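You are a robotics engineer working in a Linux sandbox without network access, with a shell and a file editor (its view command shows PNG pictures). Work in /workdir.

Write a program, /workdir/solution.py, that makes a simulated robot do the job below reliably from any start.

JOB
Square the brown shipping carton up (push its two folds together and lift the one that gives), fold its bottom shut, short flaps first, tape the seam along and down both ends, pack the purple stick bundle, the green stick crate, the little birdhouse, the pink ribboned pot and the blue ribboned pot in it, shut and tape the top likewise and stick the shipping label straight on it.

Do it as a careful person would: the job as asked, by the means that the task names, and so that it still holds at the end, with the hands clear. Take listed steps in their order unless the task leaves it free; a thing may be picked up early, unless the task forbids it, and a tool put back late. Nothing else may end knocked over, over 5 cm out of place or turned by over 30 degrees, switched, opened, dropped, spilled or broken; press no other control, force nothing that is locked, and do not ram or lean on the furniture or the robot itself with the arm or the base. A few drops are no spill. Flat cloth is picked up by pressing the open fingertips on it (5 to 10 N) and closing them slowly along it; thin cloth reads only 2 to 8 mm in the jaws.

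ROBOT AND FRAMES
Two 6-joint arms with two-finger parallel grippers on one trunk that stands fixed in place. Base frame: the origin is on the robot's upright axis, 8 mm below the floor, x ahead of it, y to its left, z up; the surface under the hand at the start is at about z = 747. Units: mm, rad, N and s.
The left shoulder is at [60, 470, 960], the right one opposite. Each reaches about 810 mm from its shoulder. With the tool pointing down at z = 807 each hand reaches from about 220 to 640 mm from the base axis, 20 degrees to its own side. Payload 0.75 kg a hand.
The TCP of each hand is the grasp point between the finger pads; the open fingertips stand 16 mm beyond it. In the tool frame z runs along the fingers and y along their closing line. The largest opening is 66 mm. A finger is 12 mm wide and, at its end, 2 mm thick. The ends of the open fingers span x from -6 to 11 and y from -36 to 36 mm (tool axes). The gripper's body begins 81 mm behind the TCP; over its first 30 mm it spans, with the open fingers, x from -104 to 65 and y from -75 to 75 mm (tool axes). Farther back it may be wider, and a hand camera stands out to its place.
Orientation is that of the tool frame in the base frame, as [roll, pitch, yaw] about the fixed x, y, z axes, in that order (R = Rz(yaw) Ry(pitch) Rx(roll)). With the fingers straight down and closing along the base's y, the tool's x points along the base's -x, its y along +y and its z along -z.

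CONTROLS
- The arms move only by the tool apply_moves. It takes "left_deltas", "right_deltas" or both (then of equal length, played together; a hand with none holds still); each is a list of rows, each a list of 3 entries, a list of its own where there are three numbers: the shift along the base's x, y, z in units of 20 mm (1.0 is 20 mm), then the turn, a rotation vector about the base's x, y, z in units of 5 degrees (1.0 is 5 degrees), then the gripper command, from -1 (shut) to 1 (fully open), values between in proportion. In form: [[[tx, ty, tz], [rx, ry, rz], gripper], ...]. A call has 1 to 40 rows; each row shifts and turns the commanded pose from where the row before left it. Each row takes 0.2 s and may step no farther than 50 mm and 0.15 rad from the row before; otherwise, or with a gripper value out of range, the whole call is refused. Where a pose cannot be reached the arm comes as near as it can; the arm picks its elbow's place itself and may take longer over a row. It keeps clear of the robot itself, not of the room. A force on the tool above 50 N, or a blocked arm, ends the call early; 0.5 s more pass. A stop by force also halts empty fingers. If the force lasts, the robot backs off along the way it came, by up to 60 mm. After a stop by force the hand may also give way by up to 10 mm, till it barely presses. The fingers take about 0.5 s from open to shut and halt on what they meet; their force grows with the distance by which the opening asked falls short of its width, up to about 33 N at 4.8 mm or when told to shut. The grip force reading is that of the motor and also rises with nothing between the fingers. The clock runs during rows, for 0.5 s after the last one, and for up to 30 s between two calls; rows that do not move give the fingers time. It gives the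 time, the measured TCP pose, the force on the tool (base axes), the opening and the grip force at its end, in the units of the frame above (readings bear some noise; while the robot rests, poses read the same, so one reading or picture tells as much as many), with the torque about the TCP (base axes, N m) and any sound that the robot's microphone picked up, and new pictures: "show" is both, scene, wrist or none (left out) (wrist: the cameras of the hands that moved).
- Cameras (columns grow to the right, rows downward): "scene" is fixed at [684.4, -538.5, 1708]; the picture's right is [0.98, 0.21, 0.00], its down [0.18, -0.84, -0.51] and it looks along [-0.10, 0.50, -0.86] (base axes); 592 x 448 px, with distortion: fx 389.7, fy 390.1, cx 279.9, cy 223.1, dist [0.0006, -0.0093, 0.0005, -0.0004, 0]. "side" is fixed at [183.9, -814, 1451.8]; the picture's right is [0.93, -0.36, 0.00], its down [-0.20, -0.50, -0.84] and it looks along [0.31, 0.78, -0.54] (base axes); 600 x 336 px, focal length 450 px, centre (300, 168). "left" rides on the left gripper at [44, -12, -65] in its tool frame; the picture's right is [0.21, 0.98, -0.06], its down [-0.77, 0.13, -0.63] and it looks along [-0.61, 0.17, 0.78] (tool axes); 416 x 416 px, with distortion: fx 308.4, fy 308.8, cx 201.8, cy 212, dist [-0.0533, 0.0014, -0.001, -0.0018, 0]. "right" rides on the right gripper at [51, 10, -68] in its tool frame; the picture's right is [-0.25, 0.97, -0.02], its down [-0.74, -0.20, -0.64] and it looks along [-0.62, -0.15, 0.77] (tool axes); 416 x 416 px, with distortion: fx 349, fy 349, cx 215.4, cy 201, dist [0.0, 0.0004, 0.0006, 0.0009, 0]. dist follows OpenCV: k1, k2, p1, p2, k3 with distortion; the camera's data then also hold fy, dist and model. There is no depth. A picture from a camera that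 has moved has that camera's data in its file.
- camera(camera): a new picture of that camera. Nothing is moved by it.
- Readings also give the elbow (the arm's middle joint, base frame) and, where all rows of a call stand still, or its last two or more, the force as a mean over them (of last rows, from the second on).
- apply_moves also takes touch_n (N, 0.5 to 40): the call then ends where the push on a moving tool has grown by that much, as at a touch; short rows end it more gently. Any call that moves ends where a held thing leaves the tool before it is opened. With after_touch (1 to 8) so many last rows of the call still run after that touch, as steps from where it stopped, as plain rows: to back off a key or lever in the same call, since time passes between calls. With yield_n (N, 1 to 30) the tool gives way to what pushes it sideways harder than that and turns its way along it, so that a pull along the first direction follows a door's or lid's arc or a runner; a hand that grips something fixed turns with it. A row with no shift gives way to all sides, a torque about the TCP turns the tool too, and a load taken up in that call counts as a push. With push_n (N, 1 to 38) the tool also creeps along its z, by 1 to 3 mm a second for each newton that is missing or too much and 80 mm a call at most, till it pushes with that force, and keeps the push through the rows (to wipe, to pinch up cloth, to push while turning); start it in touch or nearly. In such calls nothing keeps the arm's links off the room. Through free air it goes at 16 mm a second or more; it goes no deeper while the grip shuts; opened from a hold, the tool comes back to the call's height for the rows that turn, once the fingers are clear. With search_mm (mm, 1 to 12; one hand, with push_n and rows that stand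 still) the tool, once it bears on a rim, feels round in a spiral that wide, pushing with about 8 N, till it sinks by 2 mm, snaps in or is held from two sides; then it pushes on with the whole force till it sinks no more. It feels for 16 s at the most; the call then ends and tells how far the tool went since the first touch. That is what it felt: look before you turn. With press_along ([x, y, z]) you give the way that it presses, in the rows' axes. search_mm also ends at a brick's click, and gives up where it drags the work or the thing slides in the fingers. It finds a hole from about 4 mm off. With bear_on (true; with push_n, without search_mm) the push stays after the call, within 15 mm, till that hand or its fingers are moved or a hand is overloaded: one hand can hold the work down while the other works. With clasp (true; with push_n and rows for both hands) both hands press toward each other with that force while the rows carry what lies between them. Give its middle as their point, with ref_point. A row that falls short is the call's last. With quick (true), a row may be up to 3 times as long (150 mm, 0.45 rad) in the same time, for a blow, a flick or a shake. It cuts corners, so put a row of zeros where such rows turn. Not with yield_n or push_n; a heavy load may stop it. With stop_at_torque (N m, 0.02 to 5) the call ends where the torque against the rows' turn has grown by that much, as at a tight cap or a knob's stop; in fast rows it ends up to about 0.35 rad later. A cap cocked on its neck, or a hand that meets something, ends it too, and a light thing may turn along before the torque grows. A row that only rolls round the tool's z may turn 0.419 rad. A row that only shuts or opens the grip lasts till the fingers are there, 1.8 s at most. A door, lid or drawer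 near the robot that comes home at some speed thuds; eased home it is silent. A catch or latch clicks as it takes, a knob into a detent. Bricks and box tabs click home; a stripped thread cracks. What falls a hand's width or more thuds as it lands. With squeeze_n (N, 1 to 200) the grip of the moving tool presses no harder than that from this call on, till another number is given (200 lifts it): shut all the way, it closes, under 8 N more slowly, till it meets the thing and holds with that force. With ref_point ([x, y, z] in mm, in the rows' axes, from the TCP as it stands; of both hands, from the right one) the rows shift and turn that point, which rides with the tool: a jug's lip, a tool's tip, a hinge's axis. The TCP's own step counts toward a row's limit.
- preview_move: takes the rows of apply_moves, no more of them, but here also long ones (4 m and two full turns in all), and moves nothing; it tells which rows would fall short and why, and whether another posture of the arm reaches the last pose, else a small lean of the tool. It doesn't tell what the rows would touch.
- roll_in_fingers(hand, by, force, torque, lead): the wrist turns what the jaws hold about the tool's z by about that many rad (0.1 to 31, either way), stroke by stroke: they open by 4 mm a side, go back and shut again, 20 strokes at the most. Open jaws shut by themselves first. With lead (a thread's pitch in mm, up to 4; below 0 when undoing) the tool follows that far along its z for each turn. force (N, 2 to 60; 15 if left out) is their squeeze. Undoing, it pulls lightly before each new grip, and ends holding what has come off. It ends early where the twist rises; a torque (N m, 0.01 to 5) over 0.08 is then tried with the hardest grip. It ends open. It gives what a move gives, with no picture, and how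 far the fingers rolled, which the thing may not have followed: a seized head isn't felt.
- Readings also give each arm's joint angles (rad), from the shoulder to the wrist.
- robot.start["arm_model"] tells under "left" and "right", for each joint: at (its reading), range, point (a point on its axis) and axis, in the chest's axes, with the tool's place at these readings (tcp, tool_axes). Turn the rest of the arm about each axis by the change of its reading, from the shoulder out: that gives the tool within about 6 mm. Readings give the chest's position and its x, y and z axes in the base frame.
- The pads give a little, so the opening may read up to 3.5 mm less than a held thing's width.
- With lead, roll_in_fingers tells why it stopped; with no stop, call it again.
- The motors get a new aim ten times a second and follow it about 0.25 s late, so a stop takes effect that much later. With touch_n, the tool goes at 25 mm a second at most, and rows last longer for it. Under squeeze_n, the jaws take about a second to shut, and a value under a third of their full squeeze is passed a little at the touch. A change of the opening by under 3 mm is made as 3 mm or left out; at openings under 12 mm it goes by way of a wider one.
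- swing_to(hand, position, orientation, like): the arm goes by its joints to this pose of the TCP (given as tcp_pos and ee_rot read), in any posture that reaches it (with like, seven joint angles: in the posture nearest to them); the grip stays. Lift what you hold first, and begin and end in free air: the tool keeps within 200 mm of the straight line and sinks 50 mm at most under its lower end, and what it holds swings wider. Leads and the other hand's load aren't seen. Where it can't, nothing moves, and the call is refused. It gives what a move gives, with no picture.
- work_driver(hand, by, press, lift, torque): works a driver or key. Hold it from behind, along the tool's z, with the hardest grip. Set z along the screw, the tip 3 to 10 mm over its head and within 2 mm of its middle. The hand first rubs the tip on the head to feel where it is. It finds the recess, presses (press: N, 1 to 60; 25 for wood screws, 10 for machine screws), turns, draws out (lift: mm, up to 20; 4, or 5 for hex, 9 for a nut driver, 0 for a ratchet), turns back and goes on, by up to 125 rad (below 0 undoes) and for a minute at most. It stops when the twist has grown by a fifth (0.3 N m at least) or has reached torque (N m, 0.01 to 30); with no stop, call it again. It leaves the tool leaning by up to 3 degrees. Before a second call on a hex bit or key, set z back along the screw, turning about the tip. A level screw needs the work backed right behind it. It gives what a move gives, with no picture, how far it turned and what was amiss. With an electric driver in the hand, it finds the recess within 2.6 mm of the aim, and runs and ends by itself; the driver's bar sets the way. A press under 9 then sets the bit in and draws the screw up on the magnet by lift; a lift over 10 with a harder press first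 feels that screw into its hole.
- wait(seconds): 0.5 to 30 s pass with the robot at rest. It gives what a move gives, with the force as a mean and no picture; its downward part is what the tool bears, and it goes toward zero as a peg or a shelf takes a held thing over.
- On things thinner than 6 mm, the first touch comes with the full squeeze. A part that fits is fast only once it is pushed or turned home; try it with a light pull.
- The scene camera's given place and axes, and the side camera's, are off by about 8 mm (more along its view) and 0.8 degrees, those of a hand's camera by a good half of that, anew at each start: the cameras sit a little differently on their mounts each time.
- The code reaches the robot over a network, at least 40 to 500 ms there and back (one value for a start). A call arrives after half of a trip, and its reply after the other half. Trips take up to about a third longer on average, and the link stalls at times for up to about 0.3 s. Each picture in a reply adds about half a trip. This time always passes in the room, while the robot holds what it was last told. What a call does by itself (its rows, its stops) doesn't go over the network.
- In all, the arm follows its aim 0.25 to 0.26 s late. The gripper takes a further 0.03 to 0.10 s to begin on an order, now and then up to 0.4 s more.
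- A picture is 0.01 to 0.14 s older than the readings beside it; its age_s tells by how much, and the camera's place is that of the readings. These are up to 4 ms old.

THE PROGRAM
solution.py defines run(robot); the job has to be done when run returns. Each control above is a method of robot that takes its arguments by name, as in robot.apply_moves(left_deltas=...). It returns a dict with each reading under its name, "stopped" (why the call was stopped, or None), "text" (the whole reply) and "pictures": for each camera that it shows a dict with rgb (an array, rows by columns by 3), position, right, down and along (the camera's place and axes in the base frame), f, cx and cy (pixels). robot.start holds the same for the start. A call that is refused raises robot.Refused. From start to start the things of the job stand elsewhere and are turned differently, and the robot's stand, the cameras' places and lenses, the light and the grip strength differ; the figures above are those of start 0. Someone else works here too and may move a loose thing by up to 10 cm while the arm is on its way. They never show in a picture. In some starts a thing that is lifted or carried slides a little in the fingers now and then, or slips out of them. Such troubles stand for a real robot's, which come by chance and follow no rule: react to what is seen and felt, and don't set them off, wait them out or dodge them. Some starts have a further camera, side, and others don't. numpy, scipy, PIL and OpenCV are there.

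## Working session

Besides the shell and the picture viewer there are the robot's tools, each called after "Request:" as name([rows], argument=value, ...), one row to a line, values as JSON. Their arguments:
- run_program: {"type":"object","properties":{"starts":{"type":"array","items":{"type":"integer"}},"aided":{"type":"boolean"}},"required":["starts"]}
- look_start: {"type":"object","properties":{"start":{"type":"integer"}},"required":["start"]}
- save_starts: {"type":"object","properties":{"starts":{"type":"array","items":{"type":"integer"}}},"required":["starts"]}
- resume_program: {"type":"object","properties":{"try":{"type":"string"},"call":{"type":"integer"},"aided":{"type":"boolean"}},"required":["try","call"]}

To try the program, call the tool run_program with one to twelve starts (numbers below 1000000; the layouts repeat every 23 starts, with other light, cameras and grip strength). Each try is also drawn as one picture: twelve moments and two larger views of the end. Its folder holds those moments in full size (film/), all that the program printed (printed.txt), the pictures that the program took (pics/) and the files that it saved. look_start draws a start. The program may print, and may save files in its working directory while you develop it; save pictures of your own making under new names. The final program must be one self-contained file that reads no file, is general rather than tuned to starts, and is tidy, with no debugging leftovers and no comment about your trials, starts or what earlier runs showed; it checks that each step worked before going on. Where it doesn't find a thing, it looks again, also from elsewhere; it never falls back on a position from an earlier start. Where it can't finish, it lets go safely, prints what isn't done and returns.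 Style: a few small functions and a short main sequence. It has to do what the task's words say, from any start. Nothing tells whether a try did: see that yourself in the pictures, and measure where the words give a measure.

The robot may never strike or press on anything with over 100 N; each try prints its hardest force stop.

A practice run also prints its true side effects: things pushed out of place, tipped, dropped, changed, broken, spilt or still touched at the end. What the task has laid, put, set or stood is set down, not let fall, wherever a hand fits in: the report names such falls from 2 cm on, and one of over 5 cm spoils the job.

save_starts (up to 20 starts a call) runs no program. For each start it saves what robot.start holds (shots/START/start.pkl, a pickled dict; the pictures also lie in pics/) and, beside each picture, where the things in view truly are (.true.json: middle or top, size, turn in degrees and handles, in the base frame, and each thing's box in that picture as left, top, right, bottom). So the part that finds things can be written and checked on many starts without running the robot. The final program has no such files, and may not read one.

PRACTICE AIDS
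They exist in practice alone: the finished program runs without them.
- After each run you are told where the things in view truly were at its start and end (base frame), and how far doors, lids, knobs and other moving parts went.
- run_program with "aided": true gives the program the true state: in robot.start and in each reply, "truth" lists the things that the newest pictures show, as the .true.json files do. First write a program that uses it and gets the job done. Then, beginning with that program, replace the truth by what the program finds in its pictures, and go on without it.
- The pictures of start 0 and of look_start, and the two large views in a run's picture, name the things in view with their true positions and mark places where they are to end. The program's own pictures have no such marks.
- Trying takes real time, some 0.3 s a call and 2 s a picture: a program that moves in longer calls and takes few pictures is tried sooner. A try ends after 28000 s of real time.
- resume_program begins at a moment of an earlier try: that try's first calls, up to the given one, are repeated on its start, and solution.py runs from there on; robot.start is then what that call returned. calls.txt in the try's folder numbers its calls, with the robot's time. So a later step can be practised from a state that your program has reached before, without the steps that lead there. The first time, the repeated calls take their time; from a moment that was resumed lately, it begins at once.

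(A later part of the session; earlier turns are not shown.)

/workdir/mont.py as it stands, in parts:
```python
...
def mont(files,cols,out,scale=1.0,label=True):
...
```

```bash
cd /workdir; python3 -c "
import json,glob,pickle
seen=set()
for s in range(26):
    for f in glob.glob(f'shots/{s}/pics/*.true.json'):
        for t in json.load(open(f))['things']:
            if t['name'] not in seen or 'red' in t['name']:
                seen.add(t['name']); print(s,t)
"; cat > cam.py <<'E'
import numpy as np,cv2
def project(p,P):
    P=np.asarray(P,float);d=P-np.asarray(p['position'])
    z=d@np.asarray(p['along']);x=d@np.asarray(p['right'])/z;y=d@np.asarray(p['down'])/z
    if 'dist' in p:
        k1,k2,p1,p2,k3=p['dist'];r=x*x+y*y;s=1+k1*r+k2*r*r+k3*r**3
        x,y=x*s+2*p1*x*y+p2*(r+2*x*x),y*s+p1*(r+2*y*y)+2*p2*x*y
    return np.stack([p['cx']+p['f']*x,p['cy']+p.get('fy',p['f'])*y],-1)
def ortho(p,z,x0=100,x1=1000,y0=-700,y1=600,res=2):
    X,Y=np.meshgrid(np.arange(x1,x0,-res),np.arange(y1,y0,-res),indexing='ij')
    uv=project(p,np.stack([X,Y,np.full(X.shape,z)],-1)).astype(np.float32)
    return cv2.remap(p['rgb'],uv[...,0],uv[...,1],cv2.INTER_LINEAR)
E
python3 -c "
from cam import *;from mont import *
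import pickle,json
ims=[]
for s in range(23):
    d=pickle.load(open(f'shots/{s}/start.pkl','rb'))
    T=json.load(open(f'shots/{s}/pics/000_scene.true.json'))['things']
    z=min(t['foot_top_z'][0] for t in T if 'foot_top_z' in t)
    print(s,z,{k:(v['rgb'].shape[:2],v.get('model'),int(v['f'])) for k,v in d['pictures'].items()},d['left_tcp_pos'],d['right_tcp_pos'],d['chest position'])
    im=ortho(d['pictures']['scene'],z,res=2)[...,::-1].copy();cv2.putText(im,str(s),(5,20),0,.7,(0,255,255),2);ims.append(im)
mont(ims[:12],3,'tmp/a.png');mont(ims[12:],3,'tmp/b.png')
"
```

```text
0 {'name': 'purple stick bundle', 'centre': [516.0, 292.0, 759.0], 'size': [112.0, 30.0, 24.0], 'yaw': -144.0, 'tilt': 0, 'foot_top_z': [747.0, 771.0], 'box': [252, 140, 282, 165]}
0 {'name': 'brown shipping carton inside', 'top': [430.0, 64.0, 836.0], 'size': [228.0, 158.0], 'yaw': -103.0}
0 {'name': 'green stick crate', 'centre': [339.0, 274.0, 763.0], 'size': [74.0, 48.0, 32.0], 'yaw': 88.0, 'tilt': 0, 'foot_top_z': [747.0, 779.0], 'box': [198, 153, 220, 179]}
0 {'name': 'little birdhouse', 'centre': [656.0, 253.0, 778.0], 'size': [50.0, 46.0, 62.0], 'yaw': 127.0, 'tilt': 0, 'foot_top_z': [747.0, 809.0], 'box': [305, 132, 327, 158]}
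0 {'name': 'pink ribboned pot', 'centre': [431.0, 319.0, 778.0], 'size': [51.0, 49.0, 61.0], 'yaw': -156.0, 'tilt': 0, 'foot_top_z': [747.0, 808.0], 'box': [227, 134, 246, 161]}
0 {'name': 'blue ribboned pot', 'centre': [726.0, 272.0, 778.0], 'size': [51.0, 49.0, 61.0], 'yaw': 133.0, 'tilt': 0, 'foot_top_z': [747.0, 808.0], 'box': [326, 124, 343, 149]}
0 {'name': 'shipping label', 'centre': [655.0, -393.0, 823.0], 'size': [76.0, 114.0, 0.0], 'yaw': -79.0, 'tilt': 0, 'foot_top_z': [822.0, 823.0], 'box': [419, 264, 495, 318]}
0 {'name': 'brown shipping carton back bottom flap', 'centre': [344.0, -90.0, 759.0], 'handles': [[301.0, -120.0, 759.0]], 'moves': 'turns', 'axis': [-0.23, -0.97, 0.0], 'pivot': [386.0, -100.0, 759.0], 'now': 0.0, 'shut_open': [90.0, 0.0], 'box': [226, 215, 271, 295]}
0 {'name': 'brown shipping carton right bottom flap', 'centre': [340.0, -125.0, 752.0], 'handles': [[312.0, -91.0, 751.0]], 'moves': 'turns', 'axis': [0.23, 0.97, -0.03], 'pivot': [382.0, -135.0, 752.0], 'now': -0.0, 'shut_open': [90.0, 0.0], 'box': [229, 290, 270, 296]}
0 {'name': 'brown shipping carton back wall', 'centre': [435.0, -112.0, 759.0], 'moves': 'turns', 'axis': [-0.97, 0.23, 0.0], 'pivot': [408.0, -228.0, 757.0], 'now': 178.0, 'shut_open': [90.0, 0.0], 'box': [261, 210, 321, 291]}
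0 {'name': 'brown shipping carton left bottom flap', 'centre': [394.0, 108.0, 756.0], 'handles': [[354.0, 90.0, 757.0]], 'moves': 'turns', 'axis': [-0.23, -0.97, 0.03], 'pivot': [436.0, 99.0, 756.0], 'now': 0.0, 'shut_open': [90.0, 0.0], 'box': [227, 178, 263, 218]}
0 {'name': 'brown shipping carton front bottom flap', 'centre': [382.0, 75.0, 749.0], 'handles': [[357.0, 121.0, 749.0]], 'moves': 'turns', 'axis': [0.23, 0.97, 0.0], 'pivot': [424.0, 65.0, 749.0], 'now': 0.0, 'shut_open': [90.0, 0.0], 'box': [226, 182, 261, 218]}
0 {'name': 'brown shipping carton right wall', 'centre': [427.0, -146.0, 752.0], 'moves': 'turns', 'axis': [-0.97, 0.23, 0.0], 'pivot': [447.0, -63.0, 751.0], 'now': 2.0, 'shut_open': [90.0, 0.0], 'box': [272, 286, 313, 292]}
0 {'name': 'brown shipping carton left wall', 'centre': [482.0, 88.0, 756.0], 'moves': 'turns', 'axis': [-0.97, 0.23, 0.0], 'pivot': [463.0, 5.0, 757.0], 'now': 2.0, 'shut_open': [90.0, 0.0], 'box': [258, 174, 302, 214]}
0 {'name': 'brown shipping carton back top flap', 'centre': [527.0, -133.0, 759.0], 'handles': [[561.0, -141.0, 759.0]], 'moves': 'turns', 'axis': [0.23, 0.97, 0.0], 'pivot': [485.0, -123.0, 759.0], 'now': 0.0, 'shut_open': [90.0, 0.0], 'box': [304, 208, 360, 283]}
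0 {'name': 'brown shipping carton front top flap', 'centre': [565.0, 33.0, 749.0], 'handles': [[599.0, 25.0, 749.0]], 'moves': 'turns', 'axis': [-0.23, -0.97, 0.0], 'pivot': [523.0, 42.0, 749.0], 'now': 0.0, 'shut_open': [90.0, 0.0], 'box': [304, 173, 337, 211]}
1 {'name': 'brown shipping carton', 'centre': [472.0, 12.0, 752.0], 'size': [240.0, 101.0, 4.0], 'yaw': -94.0, 'tilt': 0, 'foot_top_z': [750.0, 753.0], 'box': [238, 159, 308, 212]}
1 {'name': 'brown shipping carton left top flap', 'centre': [564.0, 41.0, 759.0], 'handles': [[599.0, 38.0, 759.0]], 'moves': 'turns', 'axis': [0.07, 1.0, -0.03], 'pivot': [521.0, 44.0, 759.0], 'now': 0.0, 'shut_open': [90.0, 0.0], 'box': [205, 144, 268, 199]}
2 {'name': 'brown shipping carton right top flap', 'centre': [409.0, 20.0, 738.0], 'handles': [[443.0, 27.0, 738.0]], 'moves': 'turns', 'axis': [0.2, -0.98, 0.03], 'pivot': [366.0, 12.0, 738.0], 'now': -0.0, 'shut_open': [90.0, 0.0]}
9 {'name': 'orange satin reel', 'centre': [502.0, -736.0, 746.0], 'size': [51.0, 50.0, 16.0], 'yaw': -87.0, 'tilt': 0, 'foot_top_z': [738.0, 754.0], 'box': [415, 310, 437, 332]}
9 {'name': 'teal satin reel', 'centre': [516.0, -656.0, 746.0], 'size': [37.0, 36.0, 16.0], 'yaw': -127.0, 'tilt': 0, 'foot_top_z': [738.0, 754.0], 'box': [402, 287, 416, 302]}
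9 {'name': 'ribbon post', 'centre': [503.0, -842.0, 792.0], 'size': [80.0, 80.0, 108.0], 'yaw': -87.0, 'tilt': 0, 'foot_top_z': [738.0, 846.0]}
11 {'name': 'red tape gun', 'centre': [432.0, -258.0, 765.0], 'size': [307.0, 125.0, 58.0], 'yaw': 48.0, 'tilt': 0, 'foot_top_z': [736.0, 794.0], 'handles': [[383.0, -339.0, 765.0]], 'box': [202, 231, 300, 293]}
11 {'name': 'red tape gun', 'centre': [432.0, -258.0, 765.0], 'size': [307.0, 125.0, 58.0], 'yaw': 48.0, 'tilt': 0, 'foot_top_z': [736.0, 794.0], 'handles': [[383.0, -339.0, 765.0]], 'box': [396, 314, 448, 455]}
11 {'name': 'red tape gun', 'centre': [432.0, -258.0, 765.0], 'size': [307.0, 125.0, 58.0], 'yaw': 48.0, 'tilt': 0, 'foot_top_z': [736.0, 794.0], 'handles': [[383.0, -339.0, 765.0]], 'box': [-7, 176, 141, 325]}
11 {'name': 'red tape gun', 'centre': [432.0, -258.0, 765.0], 'size': [307.0, 125.0, 58.0], 'yaw': 48.0, 'tilt': 0, 'foot_top_z': [736.0, 794.0], 'handles': [[383.0, -339.0, 765.0]]}
15 {'name': 'stick tray', 'centre': [701.0, -516.0, 749.0], 'size': [230.0, 230.0, 24.0], 'yaw': -81.0, 'tilt': 0, 'foot_top_z': [737.0, 761.0], 'box': [400, 206, 477, 279]}
19 {'name': 'red tape gun', 'centre': [426.0, -342.0, 764.0], 'size': [307.0, 125.0, 58.0], 'yaw': 0.0, 'tilt': 0, 'foot_top_z': [735.0, 793.0], 'handles': [[333.0, -359.0, 764.0]], 'box': [360, 119, 413, 163]}
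19 {'name': 'red tape gun', 'centre': [426.0, -342.0, 764.0], 'size': [307.0, 125.0, 58.0], 'yaw': 0.0, 'tilt': 0, 'foot_top_z': [735.0, 793.0], 'handles': [[333.0, -359.0, 764.0]], 'box': [372, 86, 467, 175]}
19 {'name': 'red tape gun', 'centre': [426.0, -342.0, 764.0], 'size': [307.0, 125.0, 58.0], 'yaw': 0.0, 'tilt': 0, 'foot_top_z': [735.0, 793.0], 'handles': [[333.0, -359.0, 764.0]], 'box': [-15, 116, 81, 263]}
19 {'name': 'red tape gun', 'centre': [426.0, -342.0, 764.0], 'size': [307.0, 125.0, 58.0], 'yaw': 0.0, 'tilt': 0, 'foot_top_z': [735.0, 793.0], 'handles': [[333.0, -359.0, 764.0]]}
21 {'name': 'red tape gun', 'centre': [427.0, -418.0, 769.0], 'size': [307.0, 125.0, 58.0], 'yaw': 53.0, 'tilt': 0, 'foot_top_z': [740.0, 798.0], 'handles': [[385.0, -504.0, 769.0]], 'box': [231, 55, 282, 125]}
21 {'name': 'red tape gun', 'centre': [427.0, -418.0, 769.0], 'size': [307.0, 125.0, 58.0], 'yaw': 53.0, 'tilt': 0, 'foot_top_z': [740.0, 798.0], 'handles': [[385.0, -504.0, 769.0]], 'box': [365, 127, 519, 181]}
21 {'name': 'red tape gun', 'centre': [427.0, -418.0, 769.0], 'size': [307.0, 125.0, 58.0], 'yaw': 53.0, 'tilt': 0, 'foot_top_z': [740.0, 798.0], 'handles': [[385.0, -504.0, 769.0]], 'box': [-16, 126, 136, 240]}
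21 {'name': 'red tape gun', 'centre': [427.0, -418.0, 769.0], 'size': [307.0, 125.0, 58.0], 'yaw': 53.0, 'tilt': 0, 'foot_top_z': [740.0, 798.0], 'handles': [[385.0, -504.0, 769.0]]}
25 {'name': 'red tape gun', 'centre': [437.0, -189.0, 762.0], 'size': [307.0, 125.0, 58.0], 'yaw': 89.0, 'tilt': 0, 'foot_top_z': [733.0, 791.0], 'handles': [[452.0, -283.0, 762.0]], 'box': [237, 64, 287, 142]}
25 {'name': 'red tape gun', 'centre': [437.0, -189.0, 762.0], 'size': [307.0, 125.0, 58.0], 'yaw': 89.0, 'tilt': 0, 'foot_top_z': [733.0, 791.0], 'handles': [[452.0, -283.0, 762.0]], 'box': [307, 133, 368, 191]}
25 {'name': 'red tape gun', 'centre': [437.0, -189.0, 762.0], 'size': [307.0, 125.0, 58.0], 'yaw': 89.0, 'tilt': 0, 'foot_top_z': [733.0, 791.0], 'handles': [[452.0, -283.0, 762.0]], 'box': [-6, 135, 213, 233]}
25 {'name': 'red tape gun', 'centre': [437.0, -189.0, 762.0], 'size': [307.0, 125.0, 58.0], 'yaw': 89.0, 'tilt': 0, 'foot_top_z': [733.0, 791.0], 'handles': [[452.0, -283.0, 762.0]]}
0 747.0 {'scene': ((448, 592), 'radial', 389), 'right': ((416, 416), 'radial', 349), 'left': ((416, 416), 'radial', 308), 'side': ((336, 600), None, 450)} [353.8, 223.2, 1009.8] [352.1, -38.5, 1007.4] [0.1, -0.1, 959.9]
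1 750.0 {'scene': ((448, 592), 'radial', 614), 'right': ((416, 416), 'radial', 335), 'left': ((416, 416), 'radial', 363), 'side': ((336, 600), None, 446)} [331.9, 254.9, 1106.4] [341.8, -92.3, 978.9] [-0.2, 0.1, 959.9]
2 733.0 {'scene': ((448, 592), 'radial', 585), 'right': ((416, 416), 'radial', 357), 'left': ((416, 416), 'radial', 324), 'side': ((336, 600), None, 314)} [307.7, 328.9, 1065.8] [284.2, 51.9, 960.4] [0.1, 0.1, 960.0]
3 750.0 {'scene': ((448, 592), 'radial', 528), 'right': ((416, 416), 'radial', 355), 'left': ((416, 416), 'radial', 364), 'side': ((336, 600), None, 403)} [329.4, 258.7, 1109.4] [348.5, -59.0, 978.2] [-0.1, -0.1, 960.0]
4 732.0 {'scene': ((448, 592), 'radial', 584), 'right': ((416, 416), 'radial', 329), 'left': ((416, 416), 'radial', 344), 'side': ((336, 600), None, 380)} [312.9, 167.0, 1059.2] [283.5, -58.5, 1046.8] [0.2, -0.1, 960.1]
5 731.0 {'scene': ((448, 592), 'radial', 520), 'right': ((416, 416), 'radial', 294), 'left': ((416, 416), 'radial', 331), 'side': ((336, 600), None, 461)} [326.8, 340.8, 1078.5] [284.9, -54.9, 1089.3] [-0.0, 0.0, 959.9]
6 734.0 {'scene': ((448, 592), 'radial', 590), 'right': ((416, 416), 'radial', 338), 'left': ((416, 416), 'radial', 305), 'side': ((336, 600), None, 461)} [343.4, 86.1, 1020.2] [382.8, -289.6, 1077.0] [0.0, 0.0, 959.9]
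7 733.0 {'scene': ((448, 592), 'radial', 614), 'right': ((416, 416), 'radial', 297), 'left': ((416, 416), 'radial', 365), 'side': ((336, 600), None, 405)} [381.6, 333.3, 1045.2] [352.7, -19.5, 960.1] [-0.1, -0.1, 960.0]
8 739.0 {'scene': ((448, 592), 'radial', 557), 'right': ((416, 416), 'radial', 344), 'left': ((416, 416), 'radial', 349), 'side': ((336, 600), None, 461)} [305.9, 178.9, 1063.2] [279.6, -77.4, 1075.8] [0.1, 0.1, 959.9]
9 738.0 {'scene': ((448, 592), 'radial', 487), 'right': ((416, 416), 'radial', 302), 'left': ((416, 416), 'radial', 321), 'side': ((336, 600), None, 449)} [332.2, 122.6, 1009.3] [310.7, -732.0, 992.2] [0.0, 0.2, 960.0]
10 745.0 {'scene': ((448, 592), 'radial', 596), 'right': ((416, 416), 'radial', 326), 'left': ((416, 416), 'radial', 322), 'side': ((336, 600), None, 304)} [366.2, 261.0, 1009.3] [287.4, -39.2, 1064.4] [-0.1, 0.1, 959.9]
11 736.0 {'scene': ((448, 592), 'radial', 596), 'right': ((416, 416), 'radial', 345), 'left': ((416, 416), 'radial', 344), 'side': ((336, 600), None, 292)} [391.2, 452.6, 1088.5] [353.0, -21.2, 964.7] [-0.0, 0.1, 959.9]
12 735.0 {'scene': ((448, 592), 'radial', 559), 'right': ((416, 416), 'radial', 372), 'left': ((416, 416), 'radial', 334), 'side': ((336, 600), None, 461)} [359.2, 214.7, 989.3] [336.2, -111.2, 991.7] [-0.0, -0.1, 960.0]
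13 748.0 {'scene': ((448, 592), 'radial', 521), 'right': ((416, 416), 'radial', 317), 'left': ((416, 416), 'radial', 331), 'side': ((336, 600), None, 461)} [428.4, 329.6, 1027.9] [350.9, -40.5, 976.7] [0.1, -0.0, 959.8]
14 730.0 {'scene': ((448, 592), 'radial', 582), 'right': ((416, 416), 'radial', 330), 'left': ((416, 416), 'radial', 351), 'side': ((336, 600), None, 461)} [302.6, 183.5, 1081.1] [283.1, -63.6, 1062.8] [0.0, -0.0, 960.0]
15 737.0 {'scene': ((448, 592), 'radial', 496), 'right': ((416, 416), 'radial', 377), 'left': ((416, 416), 'radial', 318), 'side': ((336, 600), None, 461)} [310.2, 281.2, 1082.1] [398.4, -597.0, 955.6] [0.0, 0.0, 960.2]
16 737.0 {'scene': ((448, 592), 'radial', 432), 'right': ((416, 416), 'radial', 329), 'left': ((416, 416), 'radial', 346), 'side': ((336, 600), None, 461)} [331.4, 255.7, 1090.8] [337.4, -105.9, 997.7] [-0.1, -0.1, 960.0]
17 735.0 {'scene': ((448, 592), 'radial', 608), 'right': ((416, 416), 'radial', 363), 'left': ((416, 416), 'radial', 313), 'side': ((336, 600), None, 437)} [380.2, 276.9, 989.1] [352.0, -34.7, 963.2] [0.1, 0.0, 960.2]
18 735.0 {'scene': ((448, 592), 'radial', 608), 'right': ((416, 416), 'radial', 302), 'left': ((416, 416), 'radial', 298), 'side': ((336, 600), None, 342)} [329.2, 258.3, 1050.3] [353.0, -24.1, 994.8] [0.1, -0.0, 959.9]
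19 735.0 {'scene': ((448, 592), 'radial', 486), 'right': ((416, 416), 'radial', 331), 'left': ((416, 416), 'radial', 298), 'side': ((336, 600), None, 461)} [388.5, 288.6, 1076.5] [402.8, -111.8, 965.1] [0.1, -0.0, 960.0]
20 747.0 {'scene': ((448, 592), 'radial', 528), 'right': ((416, 416), 'radial', 341), 'left': ((416, 416), 'radial', 304), 'side': ((336, 600), None, 461)} [308.6, 283.4, 1095.7] [289.0, 13.6, 975.8] [0.0, -0.2, 960.0]
21 740.0 {'scene': ((448, 592), 'radial', 581), 'right': ((416, 416), 'radial', 318), 'left': ((416, 416), 'radial', 328), 'side': ((336, 600), None, 402)} [369.9, 196.8, 1037.9] [320.2, -151.3, 1043.3] [-0.1, 0.1, 960.0]
22 740.0 {'scene': ((448, 592), 'radial', 428), 'right': ((416, 416), 'radial', 323), 'left': ((416, 416), 'radial', 321), 'side': ((336, 600), None, 461)} [368.7, 318.1, 1047.8] [346.6, -72.5, 968.9] [0.0, -0.0, 959.9]
```

View /workdir/tmp/a.png

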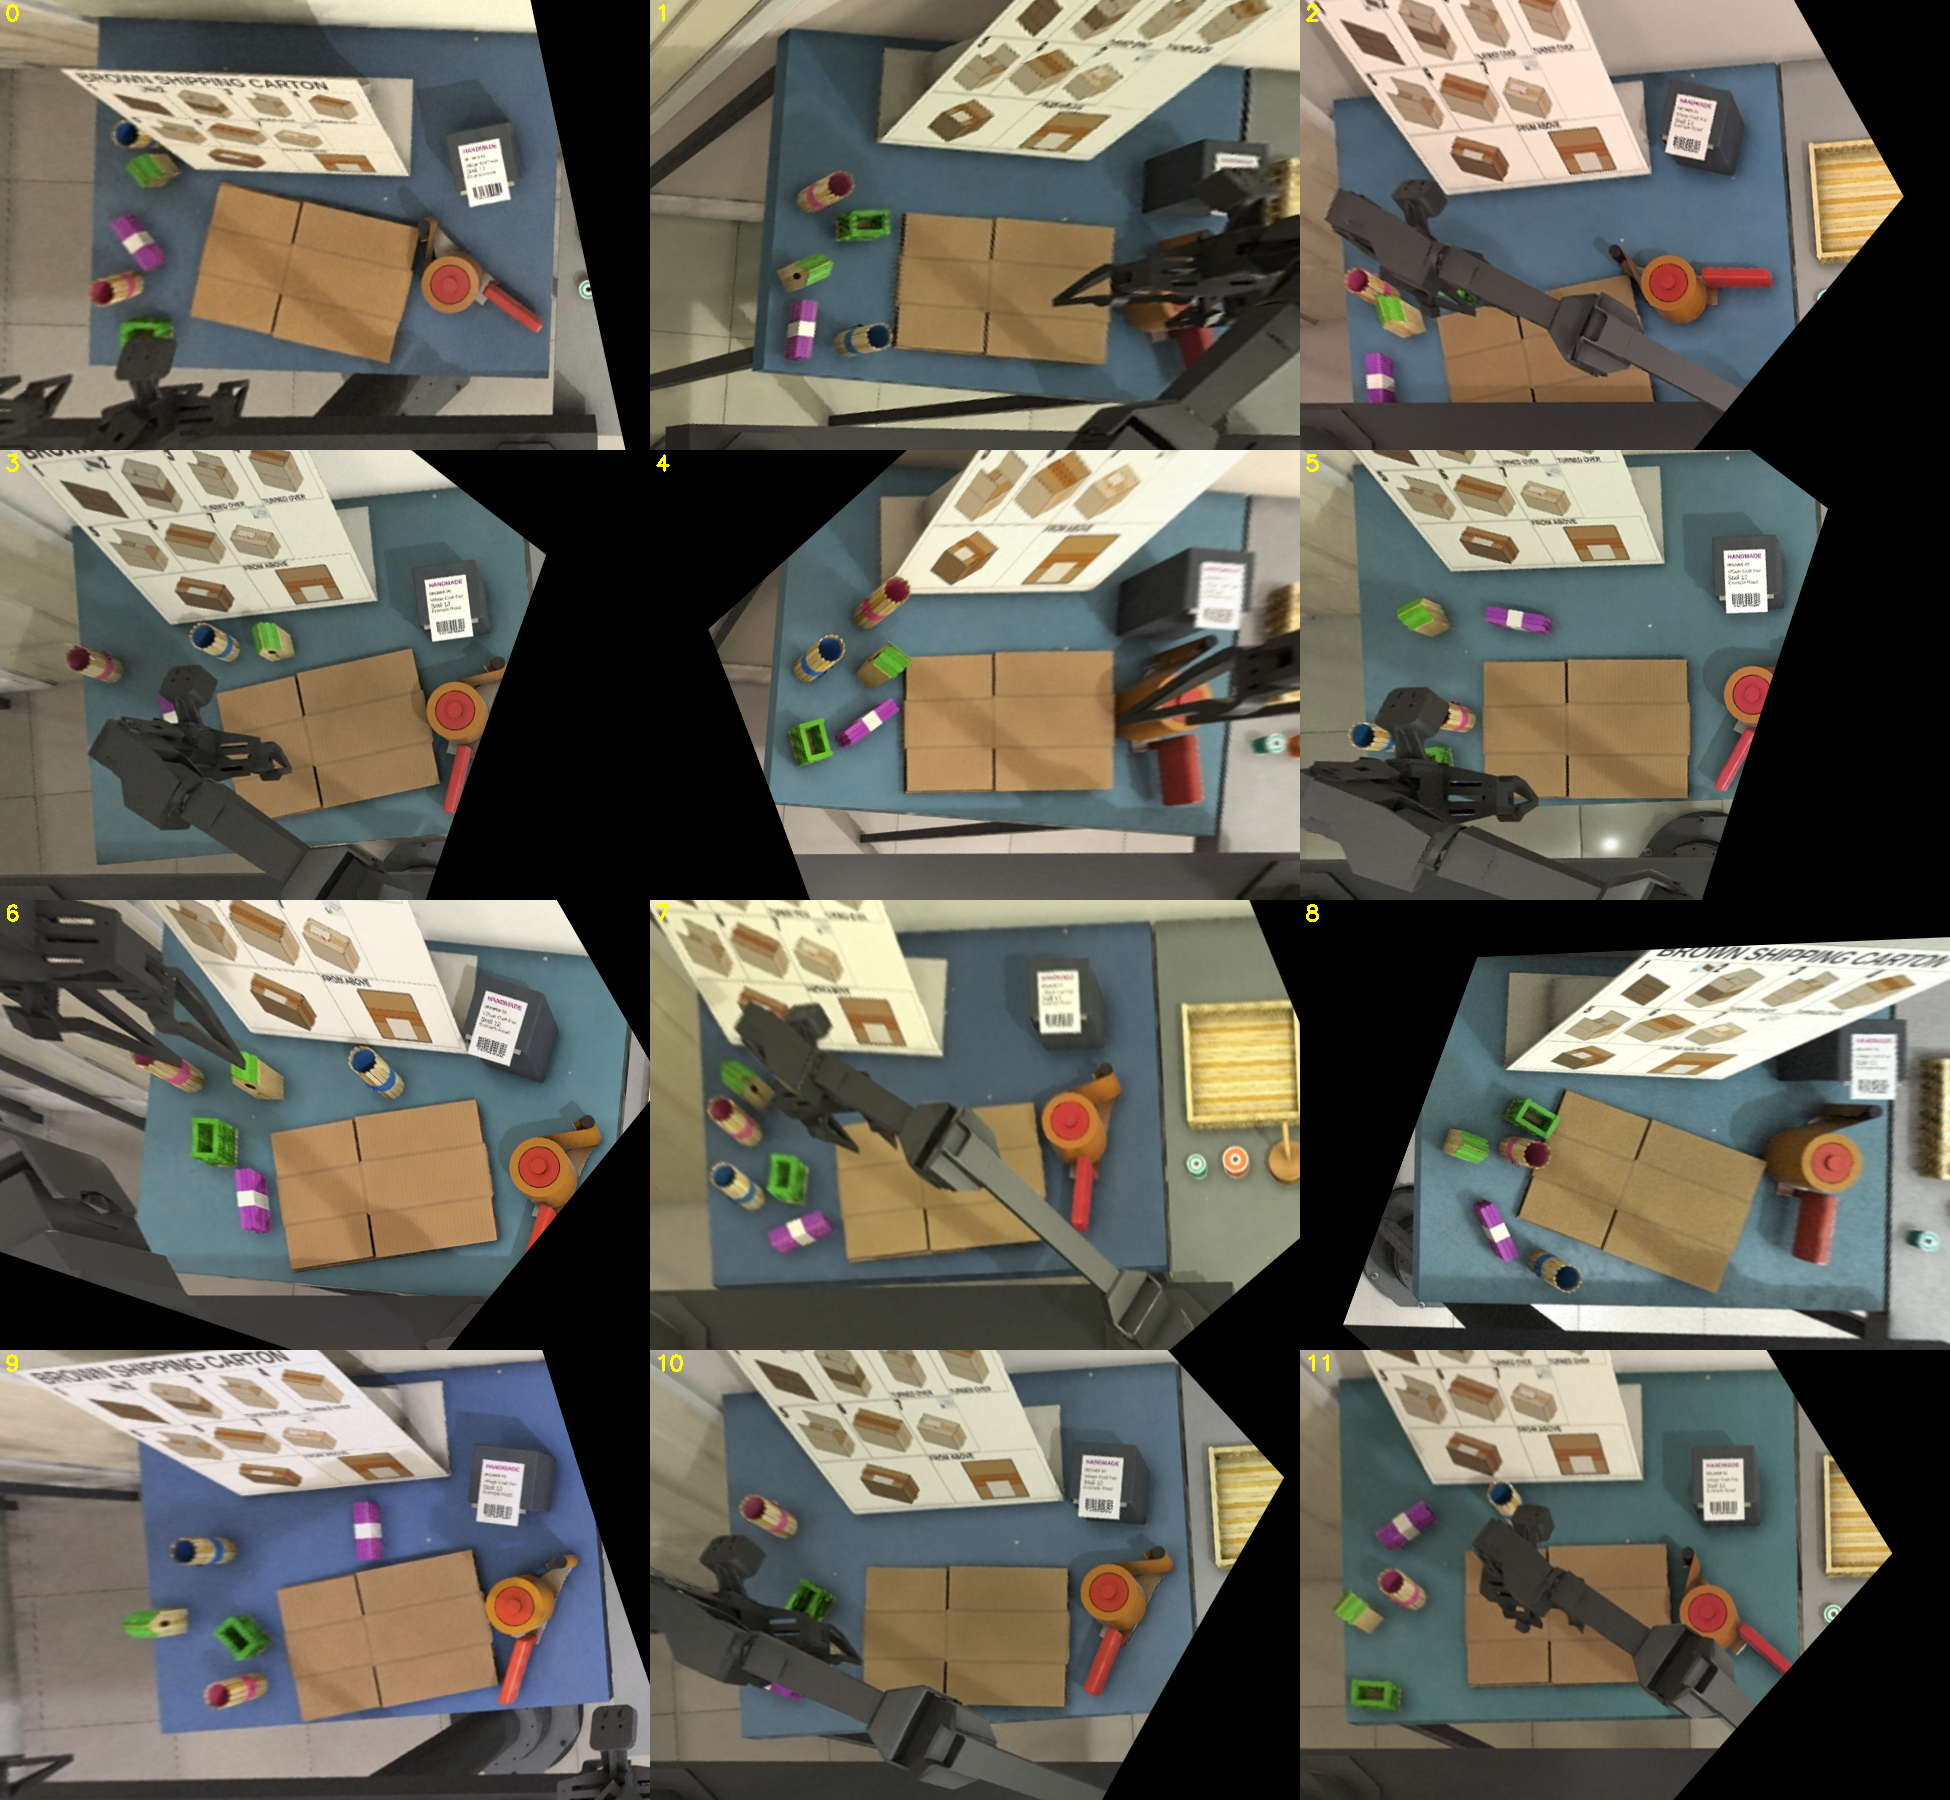

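View /workdir/tmp/b.png

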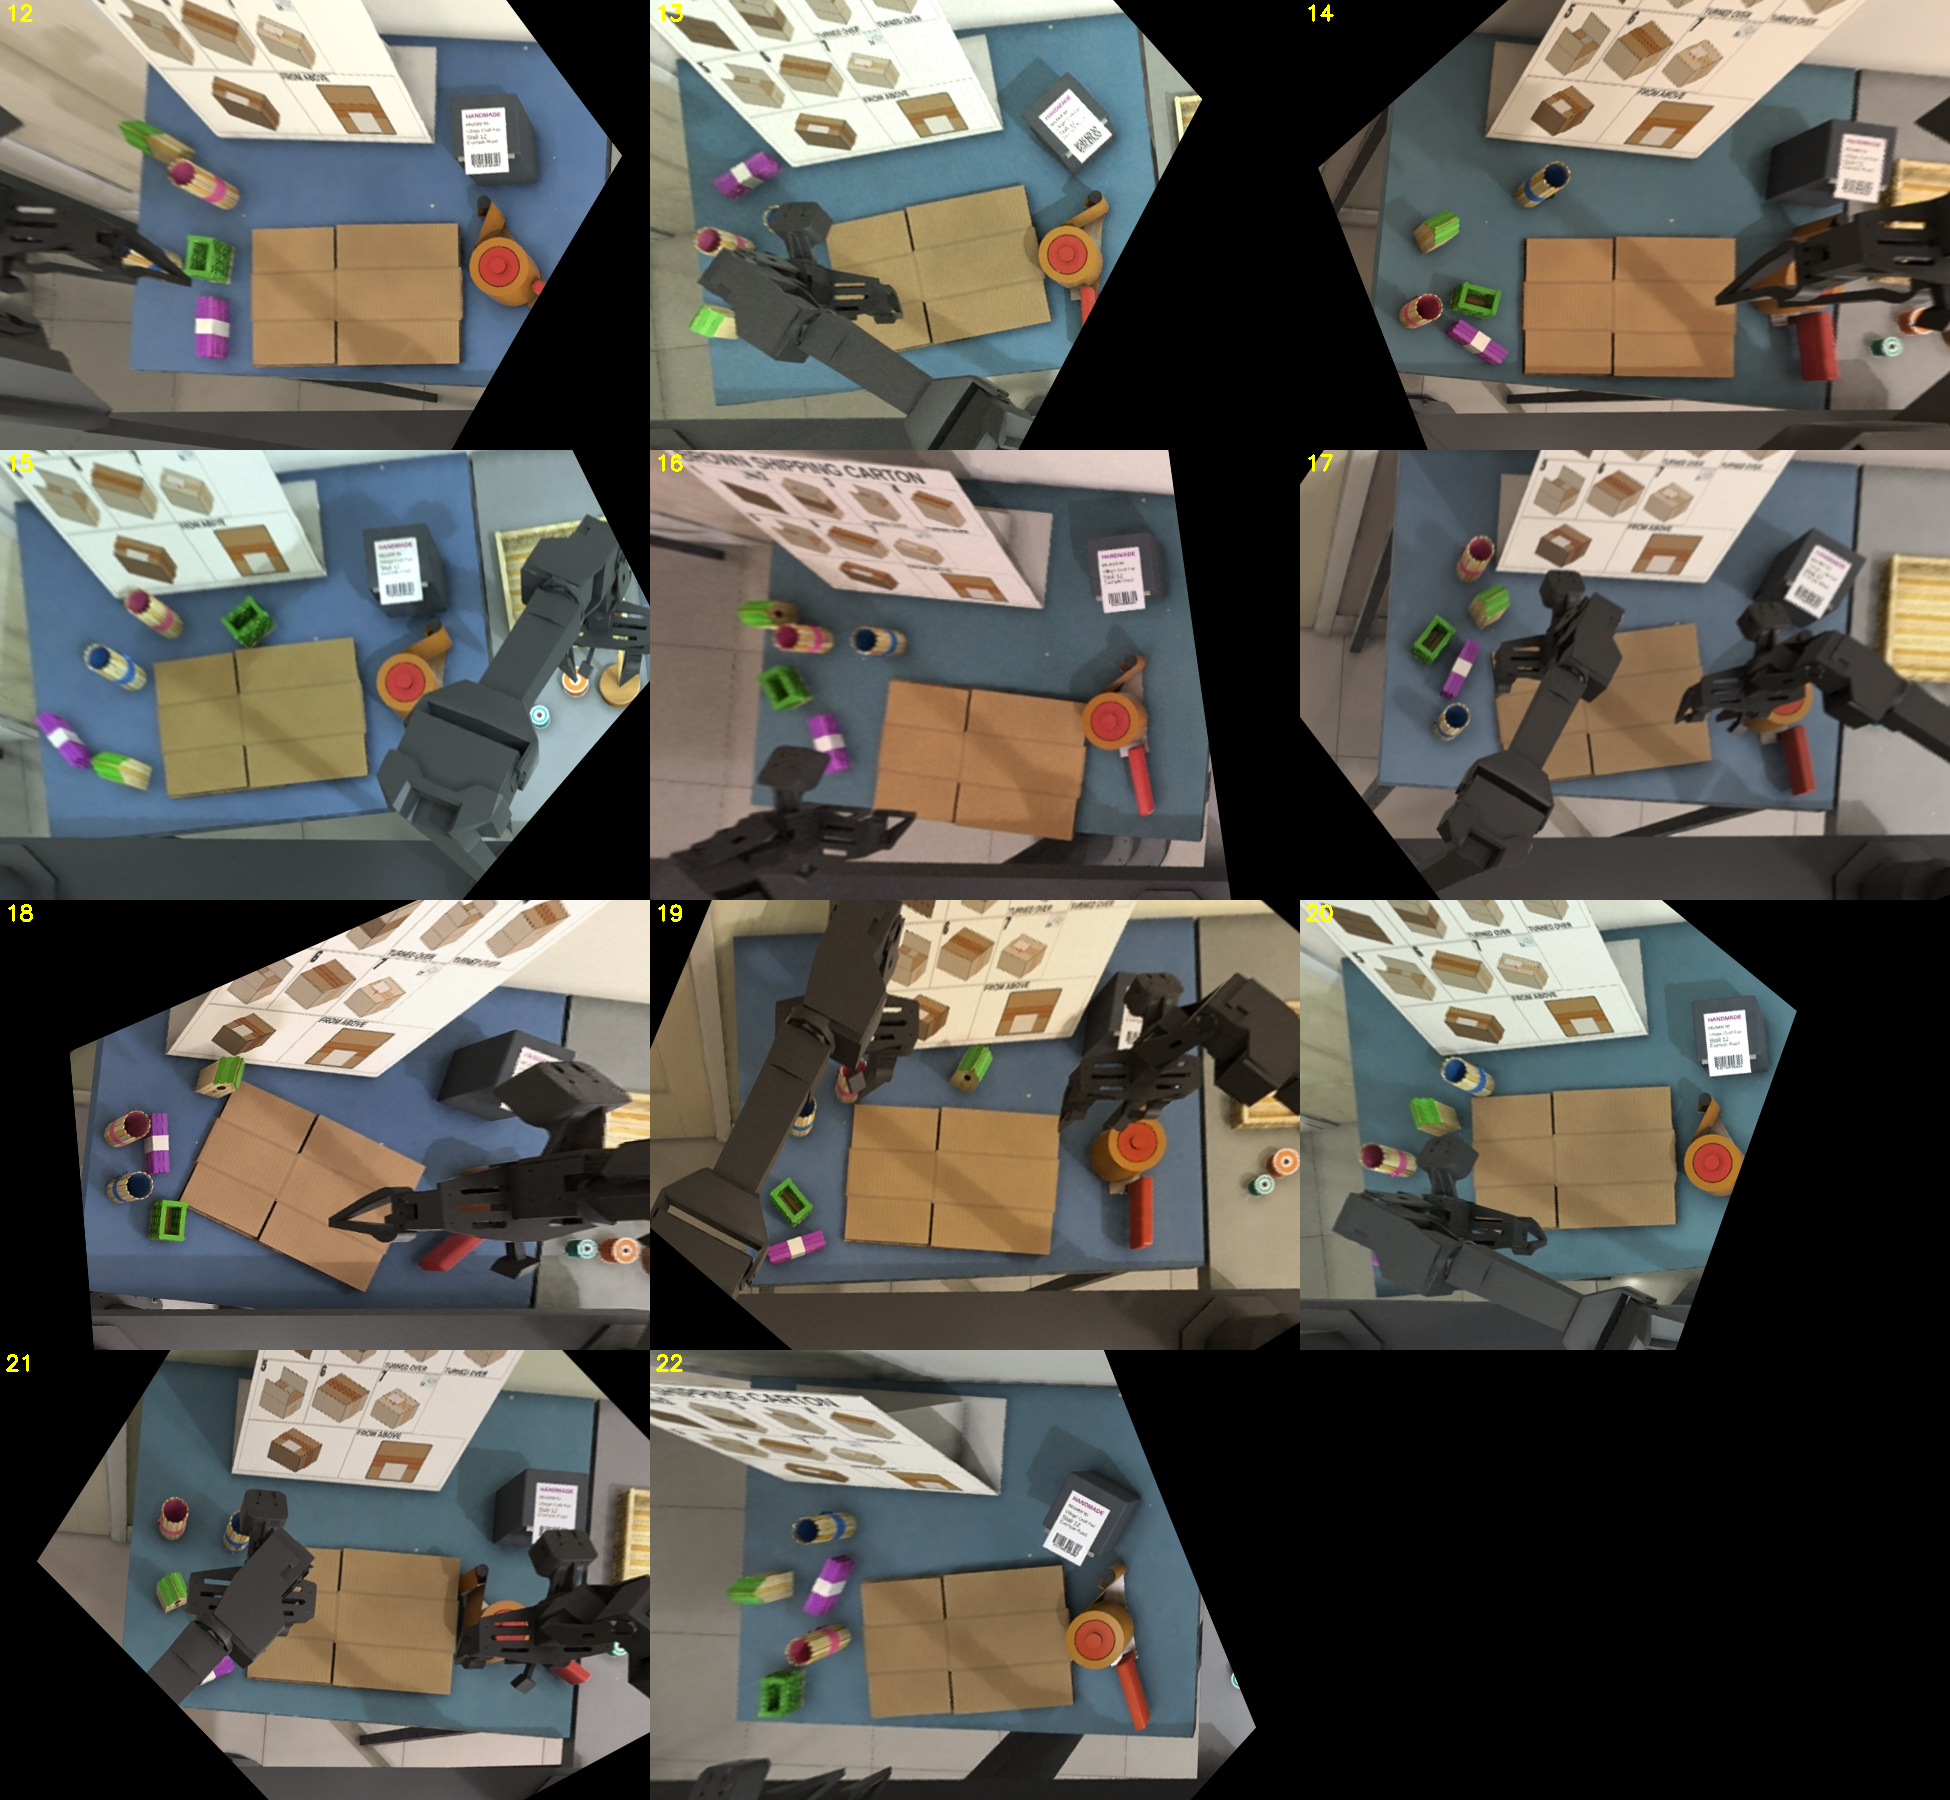

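```bash
cd /workdir; cat > lib0.py <<'E'
import numpy as np, cv2, pickle, time
from scipy.spatial.transform import Rotation as Rot
np.set_printoptions(precision=2,suppress=True,linewidth=160)
A=lambda *a: np.array(a,float)
X,Y,Z=np.eye(3)
def unit(v): v=np.asarray(v,float); return v/np.linalg.norm(v)
def rot(ax,deg): return Rot.from_rotvec(unit(ax)*np.radians(deg)).as_matrix()
def frame(z,x=None,y=None):
    z=unit(z)
    if x is None: x=np.cross(y,z)
    x=unit(x-z*(np.dot(x,z))); return np.stack([x,np.cross(z,x),z],1)
DOWN=frame(-Z,-X)
SH={'left':A(60,470,960),'right':A(60,-470,960)}
L1,L2,L3,OFF=305.9,300.0,199.7,0.1974
LO=A(-3.054,-1.815,0.035,-3.054,-1.8326,-3.054);HI=A(3.054,1.2217,3.1067,3.054,2.199,3.054)
def Rz(a): c,s=np.cos(a),np.sin(a); return np.array([[c,-s,0],[s,c,0],[0,0,1]])
def Ry(a): c,s=np.cos(a),np.sin(a); return np.array([[c,0,s],[0,1,0],[-s,0,c]])
def fk(h,q):
    R=Rz(q[0]);p=SH[h]+R@Ry(q[1]+OFF)@Z*L1;R=R@Ry(q[1]+q[2]);p=p+R@Z*L2
    R=R@Rz(q[3])@Ry(q[4])@Rz(q[5]);return p+R@Z*L3,R
def ik(h,p,R):
    w=p-R[:,2]*L3-SH[h];q1=np.arctan2(w[1],w[0]);r=np.hypot(w[0],w[1]);d=np.hypot(r,w[2])
    c=(d*d-L1*L1-L2*L2)/(2*L1*L2)
    if abs(c)>1: return []
    e=np.arccos(c);a=np.arctan2(r,w[2])-np.arctan2(L2*np.sin(e),L1+L2*np.cos(e))
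    q2=a-OFF;q3=e+OFF;M=(Rz(q1)@Ry(q2+q3)).T@R;out=[]
    for s in(1,-1):
        out.append(A(q1,q2,q3,np.arctan2(s*M[1,2],s*M[0,2]),s*np.arccos(np.clip(M[2,2],-1,1)),np.arctan2(s*M[2,1],-s*M[2,0])))
    return out
def margin(q): return min((q-LO).min(),(HI-q).min())
def q6(h,j):
    q=np.array(j,float)[[0,1,3,4,5,6]]
    return q*A(-1,1,1,-1,1,-1) if h=='left' else q
def q7(h,q):
    q=q*A(-1,1,1,-1,1,-1) if h=='left' else q
    return [float(x) for x in np.insert(q,2,0)]
HANDS=('left','right')
class Bot:
    def __init__(s,robot):
        s.r=robot;s.last=robot.start;s.cmd={h:s.pose(h) for h in HANDS}
        s.g={h:(-1 if s.last[h+'_grip_force']>5 else float(np.clip(s.last[h+'_grip_width']/33-1,-1,1))) for h in HANDS};s.T={};s.n=0;s.upd(s.last)
    def upd(s,r):
        if 'left_tcp_pos' in r: s.last=r
        t=r.get('truth')
        if t:
            if isinstance(t,dict): t=t.get('things',t)
            for x in t: s.T[x['name'].replace('brown shipping carton ','')]=x
        return r
    def pose(s,h): return np.array(s.last[h+'_tcp_pos'],float),Rot.from_euler('xyz',s.last[h+'_ee_rot']).as_matrix()
    def q(s,h): return q6(h,s.last[h+'_joint angles'])
    def rep(s,h,tag=''):
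        p,R=s.pose(h);c,C=s.cmd[h]
        print(f"{tag} t={s.last['clock']} {h} p={p} err={p-c} rerr={np.degrees(Rot.from_matrix(R@C.T).as_rotvec())} F={s.last[h+'_contact_force']} w={s.last[h+'_grip_width']} q={s.q(h)} stop={s.last['stopped']}")
    def path(s,left=None,right=None,v=150,w=35,hold=0,tag='',**kw):
        """each a list of (p,R,g) way points, same length"""
        W={h:x for h,x in(('left',left),('right',right)) if x is not None};rows={h:[] for h in W}
        for k in range(len(next(iter(W.values())))):
            seg={}
            for h in W:
                p,R,g=(list(W[h][k])+[None,None])[:3];p0,R0=s.cmd[h]
                p=p0 if p is None else np.array(p,float);R=R0 if R is None else R
                if g is not None: s.g[h]=float(g)
                seg[h]=(p-p0,Rot.from_matrix(R@R0.T).as_rotvec());s.cmd[h]=(p,R)
            n=max(1,int(np.ceil(max(max(np.linalg.norm(d)/(v*.2),np.degrees(np.linalg.norm(r))/(w*.2)) for d,r in seg.values())-1e-6)))
            for h,(d,r) in seg.items(): rows[h]+=[[(d/n/20).tolist(),(np.degrees(r)/n/5).tolist(),s.g[h]]]*n
        for h in W: rows[h]+=[[[0,0,0],[0,0,0],s.g[h]]]*hold
        N=len(rows[h])
        for i in range(0,N,40):
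            k2=dict(kw)
            if i+40<N: k2.pop('show',None)
            r=s.upd(s.r.apply_moves(**{h+'_deltas':rows[h][i:i+40] for h in W},**k2))
            if r['stopped']: break
        for h in W: s.rep(h,tag)
        if r['stopped']:
            for h in W: s.cmd[h]=s.pose(h)
        return r
    def go(s,h,p=None,R=None,g=None,**kw): return s.path(**{h:[(p,R,g)]},**kw)
    def swing(s,h,p,R,branch=None):
        qs=ik(h,p,R);q=max(qs,key=margin) if branch is None else qs[branch]
        r=s.upd(s.r.swing_to(hand=h,position=[float(x) for x in p],orientation=Rot.from_matrix(R).as_euler('xyz').tolist(),like=q7(h,q)))
        s.cmd[h]=(np.array(p,float),R);s.rep(h,'swing');return r
    def pic(s,c,name=None):
        r=s.upd(s.r.camera(camera=c));p=r['pictures'][c];s.n+=1
        if name: pickle.dump(dict(pic=p,read={k:v for k,v in s.last.items() if k not in('pictures','arm_model')},truth=r.get('truth')),open(f'{name}.pkl','wb'))
        return p
E
cat > solution.py <<'E'
import sys; sys.path.insert(0,'/workdir')
from lib0 import *
def look(b,h,target,d,dist,up=Z):
    # put the hand camera at target - d*dist looking at target
    p0,R0=b.pose0[h];c=b.r.start['pictures'][h]
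    Rc=R0.T@np.stack([c['right'],c['down'],c['along']],1);tc=R0.T@(c['position']-p0)
    C=frame(d,y=up);R=C@Rc.T;R=Rot.from_matrix(R).as_matrix()
    p=target-unit(d)*dist-R@tc
    print('look',p,[round(margin(q),2) for q in ik(h,p,R)])
    try:
        b.swing(h,p,R,0)
    except Exception as e: print('refused',e);return
    b.pic(h,f'p{b.n}')
def run(robot):
    t=time.time()
    b=Bot(robot);b.pose0={h:b.pose(h) for h in HANDS}
    print(type(robot.start.get('truth')),list(b.T),[x for x in dir(robot) if x[0]!='_'])
    r=b.go('right',A(400,-300,1000),DOWN);print(r['text'],list(r))
    b.go('right',hold=3)
    b.go('right',hold=3)
    b.go('left',A(400,300,1000),DOWN)
    look(b,'left',A(760,60,900),A(1,-.1,-.45),300)
    look(b,'left',A(760,120,930),A(1,-.1,-.45),220)
    look(b,'left',A(760,-50,930),A(1,-.25,-.45),230)
    b.swing('left',A(350,350,1050),DOWN,0)
    G=A(470,-342,764)
    look(b,'right',A(430,-342,764),A(0.01,0,-1),330,X)
    look(b,'right',A(520,-342,764),A(0.01,0,-1),190,X)
    look(b,'right',A(420,-342,764),A(0.01,0,-1),190,X)
    look(b,'right',A(520,-360,764),A(0,1,-.8),220)
    look(b,'right',A(420,-360,764),A(0,1,-.8),250)
    b.swing('right',A(400,-300,1000),DOWN,0)
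    look(b,'right',A(530,-360,764),A(0,-1,-.8),220)
    b.swing('right',A(400,-300,1000),DOWN,0)
    look(b,'right',A(640,-326,800),A(1,0,-.6),220)
    b.swing('right',A(400,-300,1000),DOWN,0)
    b.swing('right',A(400,-80,900),DOWN,0)
    look(b,'left',A(400,-80,960),A(0,-1,0),260)
    b.go('right',R=rot(Z,90)@DOWN)
    b.pic('left',f'p{b.n}')
    b.go('right',g=-1)
    b.pic('left',f'p{b.n}')
    b.pic('right',f'p{b.n}')
    print(time.time()-t)
E
```

```text
(no output)
```

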